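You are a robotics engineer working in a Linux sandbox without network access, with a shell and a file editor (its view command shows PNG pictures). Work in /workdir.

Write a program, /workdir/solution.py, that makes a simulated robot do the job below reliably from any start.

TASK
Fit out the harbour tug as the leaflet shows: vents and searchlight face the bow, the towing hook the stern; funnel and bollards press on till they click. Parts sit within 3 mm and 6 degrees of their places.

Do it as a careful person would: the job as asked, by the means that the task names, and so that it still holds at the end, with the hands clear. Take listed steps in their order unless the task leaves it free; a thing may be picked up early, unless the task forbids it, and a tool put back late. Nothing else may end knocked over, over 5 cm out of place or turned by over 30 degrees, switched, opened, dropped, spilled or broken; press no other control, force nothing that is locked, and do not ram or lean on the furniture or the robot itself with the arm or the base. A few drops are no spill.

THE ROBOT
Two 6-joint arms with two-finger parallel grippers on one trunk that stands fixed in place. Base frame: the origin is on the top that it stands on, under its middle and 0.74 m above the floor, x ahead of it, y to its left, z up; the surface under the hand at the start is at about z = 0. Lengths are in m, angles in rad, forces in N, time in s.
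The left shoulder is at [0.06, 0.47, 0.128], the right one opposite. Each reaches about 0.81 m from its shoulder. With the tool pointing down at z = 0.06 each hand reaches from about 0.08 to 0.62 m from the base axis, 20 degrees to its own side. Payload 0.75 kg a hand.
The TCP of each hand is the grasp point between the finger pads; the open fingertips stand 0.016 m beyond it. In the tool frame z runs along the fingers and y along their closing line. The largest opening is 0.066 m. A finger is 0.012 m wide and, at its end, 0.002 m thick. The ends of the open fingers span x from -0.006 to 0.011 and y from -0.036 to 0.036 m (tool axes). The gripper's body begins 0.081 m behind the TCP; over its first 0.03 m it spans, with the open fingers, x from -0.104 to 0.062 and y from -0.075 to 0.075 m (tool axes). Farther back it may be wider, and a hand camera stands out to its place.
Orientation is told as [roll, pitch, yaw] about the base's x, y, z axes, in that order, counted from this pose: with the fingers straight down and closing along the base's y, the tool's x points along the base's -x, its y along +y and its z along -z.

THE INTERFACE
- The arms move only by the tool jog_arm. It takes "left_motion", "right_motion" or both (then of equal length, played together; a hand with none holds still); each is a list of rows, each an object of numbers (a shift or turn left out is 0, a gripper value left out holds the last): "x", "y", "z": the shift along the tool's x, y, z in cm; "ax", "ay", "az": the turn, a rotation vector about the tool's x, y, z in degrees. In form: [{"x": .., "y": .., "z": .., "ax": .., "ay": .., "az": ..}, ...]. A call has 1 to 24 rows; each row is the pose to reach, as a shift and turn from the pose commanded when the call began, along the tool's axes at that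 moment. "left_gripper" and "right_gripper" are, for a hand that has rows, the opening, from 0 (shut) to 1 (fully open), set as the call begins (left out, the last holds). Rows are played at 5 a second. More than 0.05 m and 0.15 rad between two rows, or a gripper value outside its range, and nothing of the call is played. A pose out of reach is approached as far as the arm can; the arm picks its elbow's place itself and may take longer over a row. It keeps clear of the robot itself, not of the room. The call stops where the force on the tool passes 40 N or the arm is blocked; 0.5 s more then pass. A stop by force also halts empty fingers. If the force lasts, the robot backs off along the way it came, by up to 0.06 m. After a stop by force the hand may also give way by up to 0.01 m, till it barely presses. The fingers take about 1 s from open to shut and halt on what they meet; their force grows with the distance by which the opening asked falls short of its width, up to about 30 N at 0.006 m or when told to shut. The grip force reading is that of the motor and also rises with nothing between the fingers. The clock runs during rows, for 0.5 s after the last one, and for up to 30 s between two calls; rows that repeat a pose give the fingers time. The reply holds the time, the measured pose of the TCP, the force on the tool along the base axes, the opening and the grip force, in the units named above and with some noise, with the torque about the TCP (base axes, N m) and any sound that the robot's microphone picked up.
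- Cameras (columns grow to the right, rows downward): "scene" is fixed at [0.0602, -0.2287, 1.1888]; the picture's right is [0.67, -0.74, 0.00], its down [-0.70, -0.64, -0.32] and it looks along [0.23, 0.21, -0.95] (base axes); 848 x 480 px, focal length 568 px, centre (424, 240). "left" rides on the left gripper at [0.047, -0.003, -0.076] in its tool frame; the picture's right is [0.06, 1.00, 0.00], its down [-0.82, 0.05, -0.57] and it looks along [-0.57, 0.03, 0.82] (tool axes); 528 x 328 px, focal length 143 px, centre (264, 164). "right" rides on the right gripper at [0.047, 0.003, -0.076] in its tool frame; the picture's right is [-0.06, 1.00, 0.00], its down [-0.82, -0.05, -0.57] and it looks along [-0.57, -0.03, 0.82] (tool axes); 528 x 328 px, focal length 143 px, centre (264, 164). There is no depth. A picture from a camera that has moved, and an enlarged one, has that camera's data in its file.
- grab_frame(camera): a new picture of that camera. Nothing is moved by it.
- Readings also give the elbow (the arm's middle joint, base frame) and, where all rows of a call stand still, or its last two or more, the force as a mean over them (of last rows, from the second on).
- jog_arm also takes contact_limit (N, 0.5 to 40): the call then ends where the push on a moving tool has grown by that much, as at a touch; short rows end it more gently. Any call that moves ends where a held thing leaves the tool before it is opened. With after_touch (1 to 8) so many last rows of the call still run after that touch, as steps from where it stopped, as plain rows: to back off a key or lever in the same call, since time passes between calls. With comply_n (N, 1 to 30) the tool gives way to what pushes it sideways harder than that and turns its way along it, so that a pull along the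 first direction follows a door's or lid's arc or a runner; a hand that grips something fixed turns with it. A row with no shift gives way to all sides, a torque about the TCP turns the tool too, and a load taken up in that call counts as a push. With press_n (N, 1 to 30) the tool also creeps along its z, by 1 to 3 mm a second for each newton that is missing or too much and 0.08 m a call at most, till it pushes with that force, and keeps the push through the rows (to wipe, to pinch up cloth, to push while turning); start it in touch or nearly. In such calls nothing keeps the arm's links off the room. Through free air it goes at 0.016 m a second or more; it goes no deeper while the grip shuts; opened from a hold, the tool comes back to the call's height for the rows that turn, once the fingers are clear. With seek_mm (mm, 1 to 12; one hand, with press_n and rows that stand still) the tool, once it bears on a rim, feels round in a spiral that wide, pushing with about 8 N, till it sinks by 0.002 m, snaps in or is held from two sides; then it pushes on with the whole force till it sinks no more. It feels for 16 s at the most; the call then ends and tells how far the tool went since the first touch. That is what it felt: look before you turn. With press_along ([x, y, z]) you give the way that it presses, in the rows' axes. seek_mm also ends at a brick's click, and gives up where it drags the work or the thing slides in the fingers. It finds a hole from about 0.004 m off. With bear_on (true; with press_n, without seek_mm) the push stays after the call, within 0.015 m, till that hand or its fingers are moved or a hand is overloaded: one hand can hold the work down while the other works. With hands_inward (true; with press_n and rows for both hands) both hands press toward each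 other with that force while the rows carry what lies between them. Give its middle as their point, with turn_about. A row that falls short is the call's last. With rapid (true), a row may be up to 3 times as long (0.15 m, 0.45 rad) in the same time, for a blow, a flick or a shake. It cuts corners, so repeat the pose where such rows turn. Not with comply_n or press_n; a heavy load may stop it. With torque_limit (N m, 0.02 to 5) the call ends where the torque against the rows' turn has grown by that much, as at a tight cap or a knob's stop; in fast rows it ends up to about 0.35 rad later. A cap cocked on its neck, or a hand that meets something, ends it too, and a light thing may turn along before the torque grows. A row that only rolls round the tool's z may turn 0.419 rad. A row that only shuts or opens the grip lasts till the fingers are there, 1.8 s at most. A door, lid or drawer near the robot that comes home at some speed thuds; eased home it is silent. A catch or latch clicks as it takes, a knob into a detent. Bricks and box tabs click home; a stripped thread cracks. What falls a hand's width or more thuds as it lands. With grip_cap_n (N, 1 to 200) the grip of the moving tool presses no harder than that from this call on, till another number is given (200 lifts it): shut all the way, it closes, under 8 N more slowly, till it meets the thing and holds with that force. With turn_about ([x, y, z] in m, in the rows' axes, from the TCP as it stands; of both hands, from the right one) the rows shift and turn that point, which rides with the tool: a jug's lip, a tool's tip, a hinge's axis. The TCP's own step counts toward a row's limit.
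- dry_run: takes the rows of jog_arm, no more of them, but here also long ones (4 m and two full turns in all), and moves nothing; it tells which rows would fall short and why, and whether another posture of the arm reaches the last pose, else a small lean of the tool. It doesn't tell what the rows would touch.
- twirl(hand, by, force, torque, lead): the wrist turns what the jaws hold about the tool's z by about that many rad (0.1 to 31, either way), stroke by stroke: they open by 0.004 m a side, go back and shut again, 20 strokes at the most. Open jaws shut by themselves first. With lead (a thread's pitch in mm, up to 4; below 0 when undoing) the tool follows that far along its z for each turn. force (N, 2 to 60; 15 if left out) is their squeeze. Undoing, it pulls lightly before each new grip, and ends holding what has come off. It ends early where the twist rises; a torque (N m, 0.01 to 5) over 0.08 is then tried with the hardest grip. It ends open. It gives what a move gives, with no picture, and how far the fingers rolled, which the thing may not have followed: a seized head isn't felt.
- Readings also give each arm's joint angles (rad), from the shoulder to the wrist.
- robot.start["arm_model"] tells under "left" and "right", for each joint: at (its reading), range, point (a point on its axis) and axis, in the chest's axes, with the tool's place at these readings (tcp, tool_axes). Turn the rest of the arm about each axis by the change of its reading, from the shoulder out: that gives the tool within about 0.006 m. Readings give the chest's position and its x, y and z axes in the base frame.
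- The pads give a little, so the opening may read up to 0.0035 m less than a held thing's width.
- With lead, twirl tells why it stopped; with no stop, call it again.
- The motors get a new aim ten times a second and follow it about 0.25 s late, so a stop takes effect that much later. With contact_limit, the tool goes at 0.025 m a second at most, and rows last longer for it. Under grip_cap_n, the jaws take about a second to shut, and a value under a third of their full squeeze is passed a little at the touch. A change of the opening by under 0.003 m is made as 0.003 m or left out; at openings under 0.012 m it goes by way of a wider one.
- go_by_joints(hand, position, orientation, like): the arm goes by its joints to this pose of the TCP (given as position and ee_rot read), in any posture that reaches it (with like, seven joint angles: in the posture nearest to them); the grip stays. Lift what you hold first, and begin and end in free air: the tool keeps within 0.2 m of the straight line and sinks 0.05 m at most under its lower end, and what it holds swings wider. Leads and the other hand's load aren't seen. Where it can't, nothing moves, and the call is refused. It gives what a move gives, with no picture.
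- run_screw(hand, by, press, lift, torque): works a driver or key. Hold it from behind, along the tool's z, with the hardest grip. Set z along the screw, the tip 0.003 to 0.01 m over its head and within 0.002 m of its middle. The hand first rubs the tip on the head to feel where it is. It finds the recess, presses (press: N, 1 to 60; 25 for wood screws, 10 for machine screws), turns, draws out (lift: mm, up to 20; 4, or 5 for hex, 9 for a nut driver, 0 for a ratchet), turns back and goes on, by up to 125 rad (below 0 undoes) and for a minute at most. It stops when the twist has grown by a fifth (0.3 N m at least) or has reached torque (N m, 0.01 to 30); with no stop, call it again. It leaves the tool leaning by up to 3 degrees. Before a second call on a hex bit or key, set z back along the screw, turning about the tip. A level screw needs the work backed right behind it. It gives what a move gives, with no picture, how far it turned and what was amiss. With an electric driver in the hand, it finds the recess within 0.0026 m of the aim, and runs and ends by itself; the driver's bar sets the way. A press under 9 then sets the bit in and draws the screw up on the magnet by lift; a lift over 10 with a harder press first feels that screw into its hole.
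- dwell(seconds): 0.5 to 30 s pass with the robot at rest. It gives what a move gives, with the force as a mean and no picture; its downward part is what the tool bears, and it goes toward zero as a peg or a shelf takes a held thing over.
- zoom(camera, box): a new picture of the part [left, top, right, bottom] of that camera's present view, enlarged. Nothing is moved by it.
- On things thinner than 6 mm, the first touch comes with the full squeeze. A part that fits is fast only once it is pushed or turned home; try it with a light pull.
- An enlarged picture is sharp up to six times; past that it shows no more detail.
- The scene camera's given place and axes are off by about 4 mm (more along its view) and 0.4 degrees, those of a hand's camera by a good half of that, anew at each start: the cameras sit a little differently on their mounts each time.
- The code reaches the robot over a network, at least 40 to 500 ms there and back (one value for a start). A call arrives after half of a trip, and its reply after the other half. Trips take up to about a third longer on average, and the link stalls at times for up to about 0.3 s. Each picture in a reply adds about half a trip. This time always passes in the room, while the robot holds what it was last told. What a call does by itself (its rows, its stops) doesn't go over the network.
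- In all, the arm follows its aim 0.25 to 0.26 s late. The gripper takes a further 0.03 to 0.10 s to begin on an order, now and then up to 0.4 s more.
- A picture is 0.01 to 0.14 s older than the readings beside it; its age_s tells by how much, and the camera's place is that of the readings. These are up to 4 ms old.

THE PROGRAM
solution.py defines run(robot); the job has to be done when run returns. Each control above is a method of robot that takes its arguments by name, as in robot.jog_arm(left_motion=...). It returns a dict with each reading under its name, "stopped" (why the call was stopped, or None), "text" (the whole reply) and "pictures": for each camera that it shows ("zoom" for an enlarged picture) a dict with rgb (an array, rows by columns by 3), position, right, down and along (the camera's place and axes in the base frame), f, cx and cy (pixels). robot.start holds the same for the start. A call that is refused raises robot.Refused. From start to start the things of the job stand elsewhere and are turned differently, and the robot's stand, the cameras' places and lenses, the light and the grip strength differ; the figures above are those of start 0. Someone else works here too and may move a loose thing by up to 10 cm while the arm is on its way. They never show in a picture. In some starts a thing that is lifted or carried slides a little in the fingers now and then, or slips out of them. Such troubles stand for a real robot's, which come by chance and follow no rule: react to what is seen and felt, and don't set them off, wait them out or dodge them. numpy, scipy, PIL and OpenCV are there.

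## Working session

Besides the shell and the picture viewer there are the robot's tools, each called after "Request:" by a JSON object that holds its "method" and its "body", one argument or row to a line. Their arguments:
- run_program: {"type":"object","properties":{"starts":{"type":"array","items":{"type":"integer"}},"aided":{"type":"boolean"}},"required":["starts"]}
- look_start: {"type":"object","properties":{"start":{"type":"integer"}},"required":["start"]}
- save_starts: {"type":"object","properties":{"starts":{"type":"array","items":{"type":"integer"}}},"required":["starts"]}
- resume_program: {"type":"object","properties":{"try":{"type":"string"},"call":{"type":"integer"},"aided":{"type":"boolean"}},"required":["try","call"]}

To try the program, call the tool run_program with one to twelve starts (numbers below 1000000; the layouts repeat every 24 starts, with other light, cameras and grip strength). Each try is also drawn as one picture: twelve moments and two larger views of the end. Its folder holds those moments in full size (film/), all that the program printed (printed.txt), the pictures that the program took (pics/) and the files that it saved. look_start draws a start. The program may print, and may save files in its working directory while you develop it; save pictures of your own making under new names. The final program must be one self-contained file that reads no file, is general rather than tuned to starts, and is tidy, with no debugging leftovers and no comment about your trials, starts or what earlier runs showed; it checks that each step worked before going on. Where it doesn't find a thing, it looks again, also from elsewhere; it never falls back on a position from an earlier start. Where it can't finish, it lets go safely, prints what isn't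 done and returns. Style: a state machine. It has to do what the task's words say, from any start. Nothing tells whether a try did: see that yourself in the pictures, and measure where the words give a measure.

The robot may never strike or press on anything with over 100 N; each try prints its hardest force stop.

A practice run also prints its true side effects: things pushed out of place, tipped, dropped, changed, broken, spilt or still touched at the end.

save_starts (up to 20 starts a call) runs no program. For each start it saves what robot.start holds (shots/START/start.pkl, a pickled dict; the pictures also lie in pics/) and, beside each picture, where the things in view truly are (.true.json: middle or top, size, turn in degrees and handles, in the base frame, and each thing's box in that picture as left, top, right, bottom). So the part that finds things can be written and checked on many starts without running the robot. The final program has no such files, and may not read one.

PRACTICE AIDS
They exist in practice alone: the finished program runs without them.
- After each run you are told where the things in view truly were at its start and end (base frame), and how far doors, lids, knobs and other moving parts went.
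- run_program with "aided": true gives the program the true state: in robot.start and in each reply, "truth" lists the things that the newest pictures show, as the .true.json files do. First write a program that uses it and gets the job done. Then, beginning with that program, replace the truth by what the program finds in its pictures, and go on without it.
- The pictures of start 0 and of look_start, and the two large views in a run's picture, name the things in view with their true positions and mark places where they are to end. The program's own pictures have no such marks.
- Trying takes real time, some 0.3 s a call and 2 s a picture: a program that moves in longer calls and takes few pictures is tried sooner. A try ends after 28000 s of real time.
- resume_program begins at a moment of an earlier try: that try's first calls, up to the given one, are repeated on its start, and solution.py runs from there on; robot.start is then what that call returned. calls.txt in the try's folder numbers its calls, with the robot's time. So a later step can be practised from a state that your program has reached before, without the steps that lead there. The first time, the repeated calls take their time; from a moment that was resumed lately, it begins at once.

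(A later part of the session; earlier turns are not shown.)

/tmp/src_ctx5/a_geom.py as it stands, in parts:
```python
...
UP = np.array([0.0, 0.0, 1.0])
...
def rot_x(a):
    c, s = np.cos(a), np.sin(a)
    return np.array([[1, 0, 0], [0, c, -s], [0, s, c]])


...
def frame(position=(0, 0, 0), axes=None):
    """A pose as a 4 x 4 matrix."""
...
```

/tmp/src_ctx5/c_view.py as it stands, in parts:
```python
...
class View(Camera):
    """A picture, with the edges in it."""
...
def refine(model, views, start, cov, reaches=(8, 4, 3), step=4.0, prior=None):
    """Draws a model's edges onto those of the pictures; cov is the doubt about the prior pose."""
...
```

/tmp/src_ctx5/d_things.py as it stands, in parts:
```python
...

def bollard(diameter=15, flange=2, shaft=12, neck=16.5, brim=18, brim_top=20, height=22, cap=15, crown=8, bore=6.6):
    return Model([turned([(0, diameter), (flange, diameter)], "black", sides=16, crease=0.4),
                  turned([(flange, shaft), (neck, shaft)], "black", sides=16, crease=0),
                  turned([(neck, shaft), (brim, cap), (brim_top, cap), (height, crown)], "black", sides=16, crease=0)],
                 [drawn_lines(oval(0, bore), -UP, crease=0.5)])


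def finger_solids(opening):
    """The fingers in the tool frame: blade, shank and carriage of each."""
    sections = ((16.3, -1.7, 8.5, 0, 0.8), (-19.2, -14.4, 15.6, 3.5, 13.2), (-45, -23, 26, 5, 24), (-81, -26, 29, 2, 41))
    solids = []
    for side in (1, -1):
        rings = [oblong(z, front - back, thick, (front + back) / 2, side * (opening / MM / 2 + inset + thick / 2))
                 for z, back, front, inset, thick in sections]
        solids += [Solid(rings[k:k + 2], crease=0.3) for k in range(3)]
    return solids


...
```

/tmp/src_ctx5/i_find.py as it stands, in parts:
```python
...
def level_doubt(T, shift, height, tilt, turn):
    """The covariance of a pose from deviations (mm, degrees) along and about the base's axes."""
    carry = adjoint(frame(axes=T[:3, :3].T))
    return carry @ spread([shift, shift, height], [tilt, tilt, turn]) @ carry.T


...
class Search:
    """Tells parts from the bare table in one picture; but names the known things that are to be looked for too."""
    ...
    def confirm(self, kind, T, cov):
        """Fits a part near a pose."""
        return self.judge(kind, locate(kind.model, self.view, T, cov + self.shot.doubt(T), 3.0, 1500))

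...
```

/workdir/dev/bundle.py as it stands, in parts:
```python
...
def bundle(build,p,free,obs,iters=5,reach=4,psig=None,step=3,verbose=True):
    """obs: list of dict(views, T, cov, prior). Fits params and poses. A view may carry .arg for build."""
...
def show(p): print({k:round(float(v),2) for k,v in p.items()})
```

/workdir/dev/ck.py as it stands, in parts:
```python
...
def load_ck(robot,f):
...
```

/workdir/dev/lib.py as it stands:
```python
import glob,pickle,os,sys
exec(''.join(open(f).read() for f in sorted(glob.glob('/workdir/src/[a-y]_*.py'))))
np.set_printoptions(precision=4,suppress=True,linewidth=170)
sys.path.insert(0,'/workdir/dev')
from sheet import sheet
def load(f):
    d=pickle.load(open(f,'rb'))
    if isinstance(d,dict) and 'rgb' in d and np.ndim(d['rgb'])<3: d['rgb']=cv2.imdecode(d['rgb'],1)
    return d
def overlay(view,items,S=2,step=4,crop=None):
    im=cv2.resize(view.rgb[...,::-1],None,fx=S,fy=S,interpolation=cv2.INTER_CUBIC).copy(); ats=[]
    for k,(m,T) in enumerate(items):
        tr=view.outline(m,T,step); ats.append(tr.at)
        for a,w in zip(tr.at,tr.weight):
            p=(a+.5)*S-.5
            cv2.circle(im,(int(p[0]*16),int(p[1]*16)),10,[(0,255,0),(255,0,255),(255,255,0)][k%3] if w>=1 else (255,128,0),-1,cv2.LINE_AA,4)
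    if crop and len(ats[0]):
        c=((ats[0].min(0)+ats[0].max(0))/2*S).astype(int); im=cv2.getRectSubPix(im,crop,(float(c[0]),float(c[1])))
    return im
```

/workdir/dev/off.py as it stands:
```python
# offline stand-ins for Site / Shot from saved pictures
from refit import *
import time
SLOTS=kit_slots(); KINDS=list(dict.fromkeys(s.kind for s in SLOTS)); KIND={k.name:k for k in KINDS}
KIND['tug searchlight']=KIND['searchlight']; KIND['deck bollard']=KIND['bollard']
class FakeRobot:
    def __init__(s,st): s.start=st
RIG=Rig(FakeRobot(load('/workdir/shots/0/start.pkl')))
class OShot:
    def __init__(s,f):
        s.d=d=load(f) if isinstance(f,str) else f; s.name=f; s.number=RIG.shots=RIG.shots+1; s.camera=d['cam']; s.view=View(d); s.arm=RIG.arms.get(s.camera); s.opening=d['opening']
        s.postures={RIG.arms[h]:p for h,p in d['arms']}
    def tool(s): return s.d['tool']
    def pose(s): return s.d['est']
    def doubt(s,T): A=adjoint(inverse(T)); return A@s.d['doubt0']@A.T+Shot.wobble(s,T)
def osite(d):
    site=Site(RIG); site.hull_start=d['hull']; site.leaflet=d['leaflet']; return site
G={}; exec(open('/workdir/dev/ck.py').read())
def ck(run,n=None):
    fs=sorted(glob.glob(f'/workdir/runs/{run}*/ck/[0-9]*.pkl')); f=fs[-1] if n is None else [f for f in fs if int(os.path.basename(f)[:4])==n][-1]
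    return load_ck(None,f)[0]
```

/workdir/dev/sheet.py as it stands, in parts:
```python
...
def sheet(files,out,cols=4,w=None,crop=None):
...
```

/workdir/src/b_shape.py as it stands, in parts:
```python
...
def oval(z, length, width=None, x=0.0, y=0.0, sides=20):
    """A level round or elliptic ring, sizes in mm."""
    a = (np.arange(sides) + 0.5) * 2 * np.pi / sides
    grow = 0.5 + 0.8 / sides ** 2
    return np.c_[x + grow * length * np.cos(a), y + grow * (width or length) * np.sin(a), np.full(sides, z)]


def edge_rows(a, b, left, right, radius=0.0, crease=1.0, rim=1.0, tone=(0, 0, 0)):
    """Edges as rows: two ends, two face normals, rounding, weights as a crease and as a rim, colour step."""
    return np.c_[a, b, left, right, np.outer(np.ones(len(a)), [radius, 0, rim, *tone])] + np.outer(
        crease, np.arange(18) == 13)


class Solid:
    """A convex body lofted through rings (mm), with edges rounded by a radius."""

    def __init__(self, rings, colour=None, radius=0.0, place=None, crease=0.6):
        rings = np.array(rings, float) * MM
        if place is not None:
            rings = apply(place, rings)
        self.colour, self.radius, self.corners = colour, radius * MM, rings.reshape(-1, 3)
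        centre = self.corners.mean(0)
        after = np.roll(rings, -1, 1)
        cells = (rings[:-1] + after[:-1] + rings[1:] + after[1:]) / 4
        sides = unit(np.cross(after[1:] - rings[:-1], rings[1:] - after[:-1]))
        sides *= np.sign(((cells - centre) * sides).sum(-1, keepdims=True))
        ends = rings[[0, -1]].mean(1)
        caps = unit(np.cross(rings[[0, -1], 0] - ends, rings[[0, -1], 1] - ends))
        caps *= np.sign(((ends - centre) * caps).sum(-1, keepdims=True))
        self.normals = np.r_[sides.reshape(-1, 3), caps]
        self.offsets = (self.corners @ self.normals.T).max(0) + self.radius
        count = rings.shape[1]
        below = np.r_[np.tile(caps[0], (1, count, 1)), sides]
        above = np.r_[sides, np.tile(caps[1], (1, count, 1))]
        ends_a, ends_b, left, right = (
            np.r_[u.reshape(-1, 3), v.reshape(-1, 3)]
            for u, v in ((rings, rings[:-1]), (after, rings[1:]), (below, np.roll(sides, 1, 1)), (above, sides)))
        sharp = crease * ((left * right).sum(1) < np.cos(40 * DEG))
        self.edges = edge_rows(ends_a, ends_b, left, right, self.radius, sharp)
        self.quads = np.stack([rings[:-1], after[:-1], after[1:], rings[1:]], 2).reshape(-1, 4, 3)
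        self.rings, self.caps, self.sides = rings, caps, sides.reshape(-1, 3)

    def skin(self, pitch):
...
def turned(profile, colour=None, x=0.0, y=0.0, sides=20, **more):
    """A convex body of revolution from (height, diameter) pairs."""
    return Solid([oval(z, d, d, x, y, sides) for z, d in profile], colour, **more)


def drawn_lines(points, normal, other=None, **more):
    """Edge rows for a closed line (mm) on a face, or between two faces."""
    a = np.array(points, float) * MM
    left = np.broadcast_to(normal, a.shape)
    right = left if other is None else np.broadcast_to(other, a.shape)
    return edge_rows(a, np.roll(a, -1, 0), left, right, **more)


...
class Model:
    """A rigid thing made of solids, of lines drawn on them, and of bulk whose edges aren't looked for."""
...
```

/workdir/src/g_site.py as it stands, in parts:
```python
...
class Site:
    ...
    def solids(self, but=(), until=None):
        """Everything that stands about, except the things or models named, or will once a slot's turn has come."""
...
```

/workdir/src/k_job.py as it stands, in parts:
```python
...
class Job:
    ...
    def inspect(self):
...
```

View /workdir/t1.png

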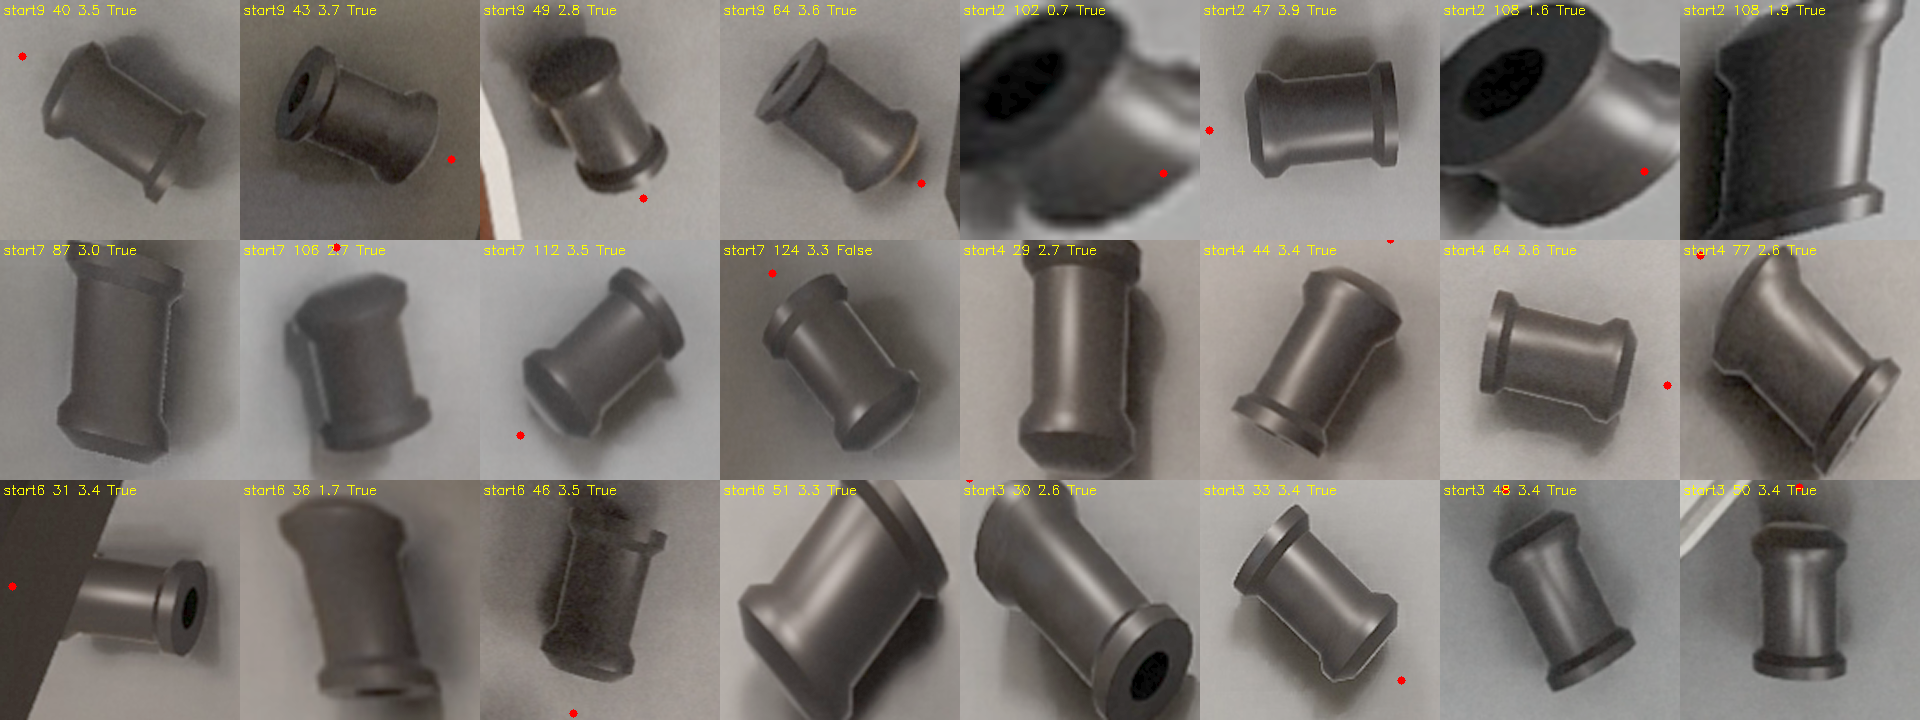

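```bash
cd /workdir && cat dev/bundle.py && cat > dev/b2.py <<'E'
from off import *
def bol(diameter=15, flange=2, foot=3.5, shaft=12, neck=16.5, brim=18, brim_top=20, height=22, cap=15, crown=8, bore=6.6, shoulder=21.2, shoulder_d=12):
    return Model([turned([(0, diameter), (flange, diameter),(foot,shaft)], "black", sides=24, crease=0.5),
                  turned([(foot, shaft), (neck, shaft)], "black", sides=24, crease=0),
                  turned([(neck, shaft), (brim, cap), (brim_top, cap),(shoulder,shoulder_d), (height, crown)], "black", sides=24, crease=0)],
                 [drawn_lines(oval(0, bore), -UP, crease=1)])
K=KIND['bollard']; obs=[]; m=bol()
for i in (1,2,3,4,6,7,9,10,11):
    run=f'021_start{i}/'; job=ck(run[:-1]+'*'*0) if 0 else load_ck(None,sorted(glob.glob(f'runs/{run}ck/*_choose.pkl'))[0])[0]
    for t in job.site.things:
        if t.kind.name!='bollard' or (i,t.seen) in((9,49),(7,124),(2,102),(2,108),(6,31)): continue
        d=load(glob.glob(f'runs/{run}d/{t.seen:03d}_*.pkl')[0]); v=View(d,d['est'],job.site.solids([t])); cov=level_doubt(t.pose,2,.5,.5,4); f=refine(m,[v],t.pose,cov)
        if f.support>.65: obs.append(dict(views=[v],T=f.pose,prior=t.pose,cov=cov,min=.3))
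p={k:float(v.default) for k,v in inspect.signature(bol).parameters.items()}; b=lambda q:bol(**q)
for reach in (5,4,3): p,sd=bundle(b,p,[k for k in p if k not in('diameter','crown')],obs,2,reach,verbose=False,psig={k:1. for k in p})
print(len(obs),np.round(np.percentile([o['sup'] for o in obs],[10,50]),2),', '.join(f'{k}={v:.2f}' for k,v in p.items()))
m=b(p); ims=[]
for o in obs[:12]:
    v=o['views'][0]; v.rgb=np.uint8(255*(v.rgb/255)**.6); ims.append(overlay(v,[(m,o['T'])],3,3,(400,400)))
sheet(ims,'t1.png',4)
E
python3 dev/b2.py
```

```text
from lib import *
def bundle(build,p,free,obs,iters=5,reach=4,psig=None,step=3,verbose=True):
    """obs: list of dict(views, T, cov, prior). Fits params and poses. A view may carry .arg for build."""
    p=dict(p); p0=dict(p); free=list(free); n=len(free)
    for it in range(iters):
        cache={}
        def models(v):
            a=getattr(v,'arg',None)
            if a not in cache:
                b=(lambda q:build(q)) if a is None else (lambda q:build(q,a))
                cache[a]=(b(p),[b({**p,k:p[k]+.05}) for k in free])
            return cache[a]
        Hs=np.diag([1/(psig or {}).get(k,3.)**2 for k in free]); g=Hs@np.array([p0[k]-p[k] for k in free]); sup=[]; res=[]
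        for o in obs:
            if not hasattr(o['views'][0],'arg'):
                f=refine(models(o['views'][0])[0],o['views'],o['T'],o['cov'],(reach,3),step,prior=o.get('prior')); o['T']=f.pose; o['sup']=f.support; sup.append(f.support)
                if f.support<o.get('min',0.45): continue
            Js=[];Ks=[];ds=[];ws=[]
            for v in o['views']:
                m,ms=models(v); tr=v.outline(m,o['T'],step)
                if len(tr.at)<4: continue
                eye=inverse(tr.local)[:3,3]; off,st=v.crossings(tr,reach); wd=max(reach/3,.9)
                lk=st*np.exp(-.5*(off/wd)**2); tot=lk.sum(1); ds.append((lk*off).sum(1)/np.maximum(tot,1e-9)); ws.append(tr.weight*tot/(tot+.2))
                Js.append(v.jacobian(tr)); Ks.append(np.array([((v.pixels(apply(tr.local,mm.edge_points(eye,tr.index,tr.share)[0]))-tr.at)*tr.normal).sum(1)/.05 for mm in ms]).T)
            if not Js: continue
            J,K,d,w=map(np.concatenate,(Js,Ks,ds,ws)); w=w*.25; res.append(np.sqrt((w*d*d).sum()/max(w.sum(),1e-9)))
            S=np.linalg.inv(o['cov']); away=to_twist(inverse(o.get('prior',o['T']))@o['T'])
            A=(J.T*w)@J+S; B=(J.T*w)@K; X=np.linalg.solve(A,np.c_[B,(J.T*w)@d-S@away])
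            Hs+=(K.T*w)@K-B.T@X[:,:n]; g+=(K.T*w)@d-B.T@X[:,n]; o['X']=X
        dp=np.linalg.solve(Hs,g)
        for k,x in zip(free,dp): p[k]+=x
        for o in obs:
            if 'X' in o: X=o.pop('X'); o['T']=o['T']@from_twist(X[:,n]-X[:,:n]@dp)
        if verbose and (verbose>1 or it==iters-1): print(it,'sup',np.round([np.min(sup or [0]),np.mean(sup or [0])],3),'rms',np.round(np.mean(res),3),'step',np.abs(dp).max().round(2))
    return p,dict(zip(free,np.sqrt(np.diag(np.linalg.inv(Hs)))))
def show(p): print({k:round(float(v),2) for k,v in p.items()})
14 [0.69 0.72] diameter=15.00, flange=2.01, foot=3.48, shaft=11.50, neck=16.00, brim=18.36, brim_top=20.16, height=21.84, cap=14.62, crown=8.00, bore=6.60, shoulder=21.54, shoulder_d=10.56
```

View /workdir/t1.png

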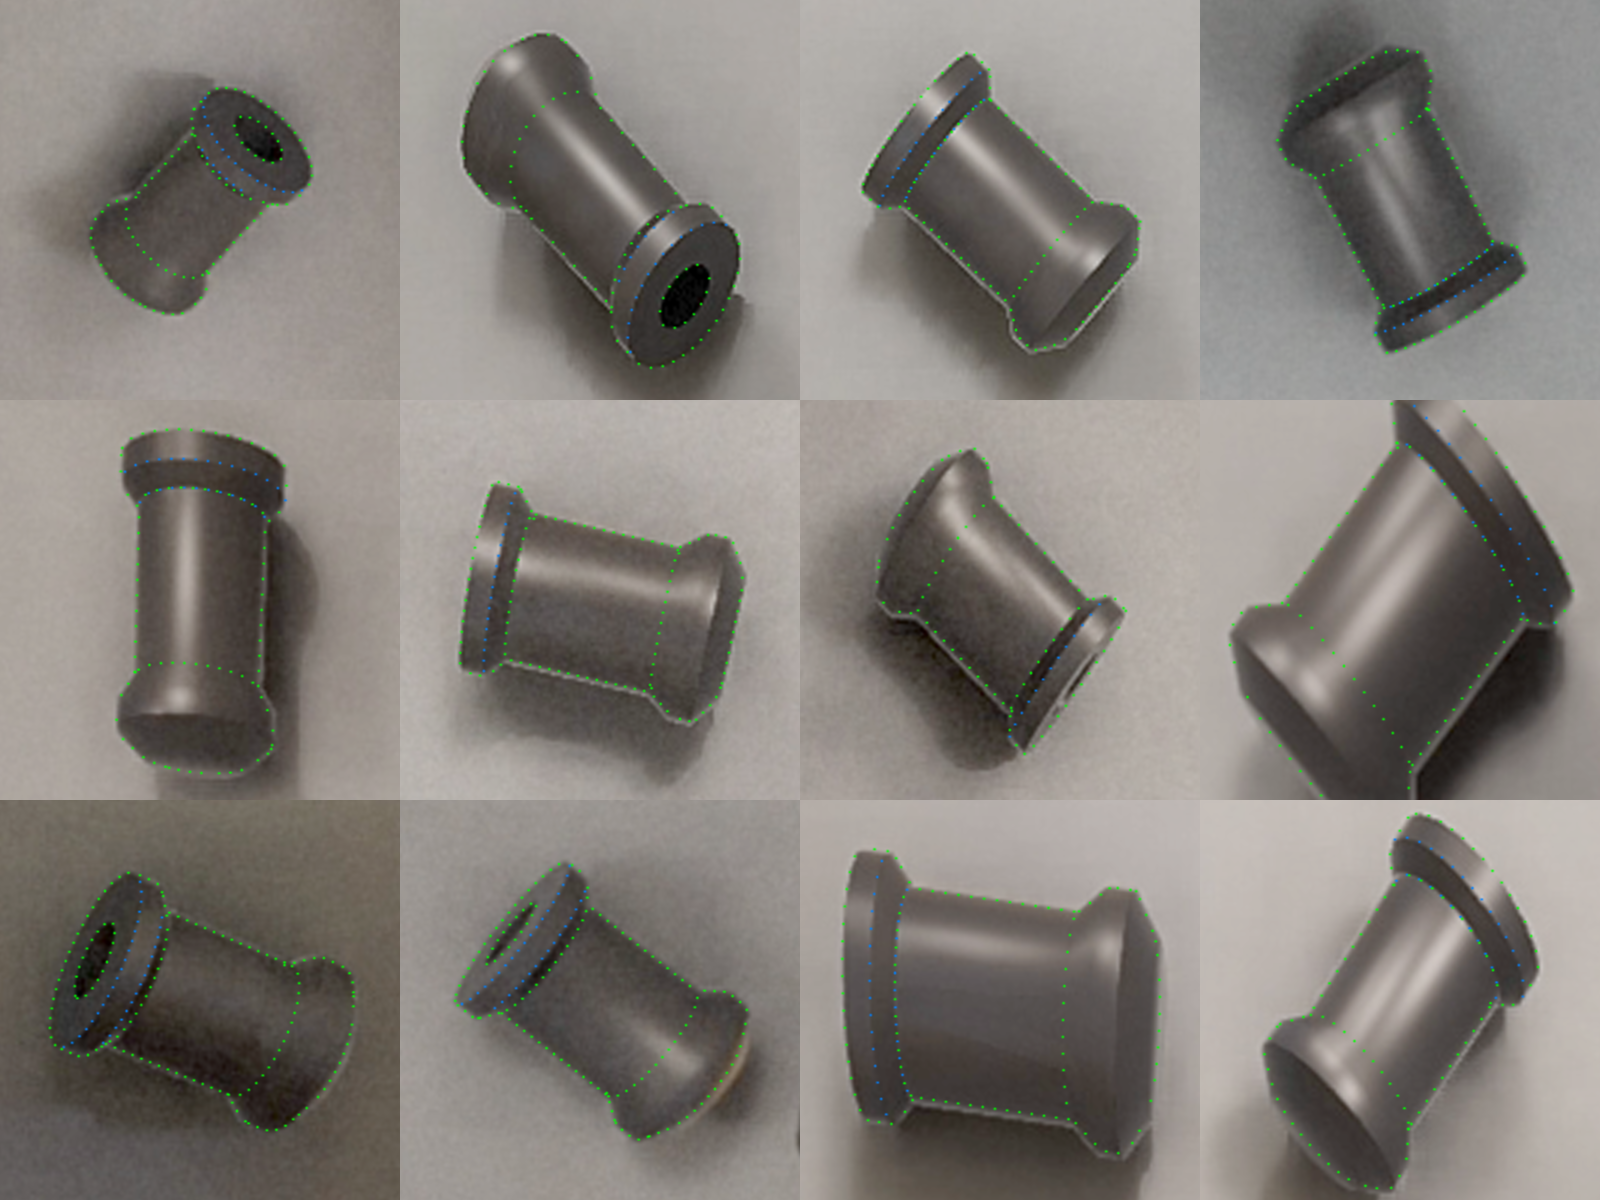

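```bash
cd /workdir && python3 - <<'E'
p='/workdir/src/b_shape.py'; s=open(p).read()
s=s.replace('''    """A convex body lofted through rings (mm), with edges rounded by a radius."""

    def __init__(self, rings, colour=None, radius=0.0, place=None, crease=0.6):''','''    """A convex body lofted through rings (mm), with edges rounded by a radius; the rings named as seams don't show."""

    def __init__(self, rings, colour=None, radius=0.0, place=None, crease=0.6, seams=()):''')
s=s.replace('''        self.edges = edge_rows(ends_a, ends_b, left, right, self.radius, sharp)
''','''        self.edges = edge_rows(ends_a, ends_b, left, right, self.radius, sharp)
        for ring in seams:
            self.edges[ring * count:(ring + 1) * count, 13:15] = 0
''')
open(p,'w').write(s)
p='/workdir/src/d_things.py'; s=open(p).read()
a=s.index("def bollard("); b=s.index("def finger_solids")
s=s[:a]+'''def bollard(diameter=15, flange=2, foot=3.5, shaft=11.5, neck=16, brim=18.4, brim_top=20, height=22, cap=14.8, crown=8.5, bore=6.6):
    return Model([turned([(0, diameter), (flange, diameter), (foot, shaft)], "black", sides=24, crease=0.7),
                  turned([(foot, shaft), (neck, shaft)], "black", sides=24, seams=(0, 1)),
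                  turned([(neck, shaft), (brim, cap), (brim_top, cap), (height, crown)], "black", sides=24, seams=(0,))],
                 [drawn_lines(oval(0, bore), -UP, crease=2.0, tone=[0.58] * 3)])


'''+s[b:]
open(p,'w').write(s)
E
cat > dev/b2.py <<'E'
from off import *
bol=bollard
K=KIND['bollard']; obs=[]; m=bol(); FL=frame([0,0,.022],rot_x(np.pi)); R=[]
for i in (1,2,3,4,6,7,9,10,11):
    run=f'021_start{i}/'; job=load_ck(None,sorted(glob.glob(f'runs/{run}ck/*_choose.pkl'))[0])[0]
    for t in job.site.things:
        if t.kind.name!='bollard' or (i,t.seen) in((2,102),(2,108)): continue
        if (i,t.seen) in((9,49),(7,124)): t.pose=t.pose@FL
        sh=OShot(glob.glob(f'runs/{run}d/{t.seen:03d}_*.pkl')[0]); S=Search(job.site,sh,[t]); cov=level_doubt(t.pose,2,.5,.5,4)
        f,g=(S.confirm(K,T,level_doubt(T,2,.5,.5,4)) for T in (t.pose,t.pose@FL)); R.append(f'{f.support:.2f}/{g.support:.2f}:{g.score/f.score:.2f}')
        if f.support>.65: obs.append(dict(views=[S.view],T=f.pose,prior=t.pose,cov=cov,min=.3))
print(' '.join(R))
p={k:float(v.default) for k,v in inspect.signature(bol).parameters.items()}; b=lambda q:bol(**q)
for reach in (5,4,3): p,sd=bundle(b,p,[k for k in p if k not in('diameter',)],obs,2,reach,verbose=False,psig={k:1. for k in p})
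print(len(obs),np.round(np.percentile([o['sup'] for o in obs],[10,50]),2),', '.join(f'{k}={v:.2f}' for k,v in p.items()))
E
python3 dev/b2.py; sed -i 's/tone=\[0.58\] \* 3/tone=[-0.58] * 3/' src/d_things.py; python3 dev/b2.py
```

```text
0.71/0.56:0.77 0.68/0.39:0.47 0.80/0.65:0.77 0.71/0.43:0.43 0.81/0.53:0.54 0.83/0.67:0.67 0.82/0.53:0.45 0.84/0.56:0.48 0.80/0.43:0.43 0.69/0.41:0.48 0.69/0.58:0.70 0.80/0.47:0.49 0.82/0.44:0.23 0.82/0.68:0.52 0.66/0.48:0.45 0.63/0.51:0.67 0.73/0.39:0.19 0.74/0.51:0.72 0.63/0.42:0.70 0.63/0.44:0.77 0.60/0.40:0.64 0.67/0.49:0.68 0.79/0.54:0.35 0.66/0.51:0.54 0.80/0.56:0.51 0.72/0.40:0.46 0.79/0.46:0.46 0.84/0.51:0.48 0.80/0.54:0.58 0.84/0.65:0.69 0.74/0.56:0.67 0.72/0.52:0.72 0.82/0.45:0.48
29 [0.69 0.8 ] diameter=15.00, flange=2.01, foot=3.42, shaft=11.43, neck=15.98, brim=18.34, brim_top=20.12, height=21.86, cap=14.60, crown=9.49, bore=6.58
0.71/0.56:0.77 0.68/0.38:0.45 0.57/0.65:1.15 0.71/0.43:0.43 0.81/0.53:0.54 0.60/0.67:1.05 0.82/0.53:0.45 0.84/0.56:0.48 0.80/0.39:0.41 0.69/0.42:0.53 0.69/0.58:0.70 0.80/0.47:0.49 0.82/0.44:0.23 0.55/0.68:0.92 0.58/0.48:0.57 0.63/0.51:0.67 0.73/0.39:0.19 0.74/0.51:0.72 0.63/0.40:0.67 0.63/0.42:0.73 0.60/0.41:0.67 0.67/0.49:0.68 0.60/0.54:0.64 0.66/0.49:0.50 0.67/0.56:0.62 0.72/0.39:0.43 0.79/0.46:0.45 0.84/0.51:0.48 0.80/0.54:0.58 0.62/0.65:1.05 0.74/0.56:0.67 0.72/0.52:0.72 0.82/0.45:0.48
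23 [0.69 0.79] diameter=15.00, flange=1.99, foot=3.36, shaft=11.42, neck=16.01, brim=18.18, brim_top=20.07, height=21.82, cap=14.54, crown=9.56, bore=4.65
```

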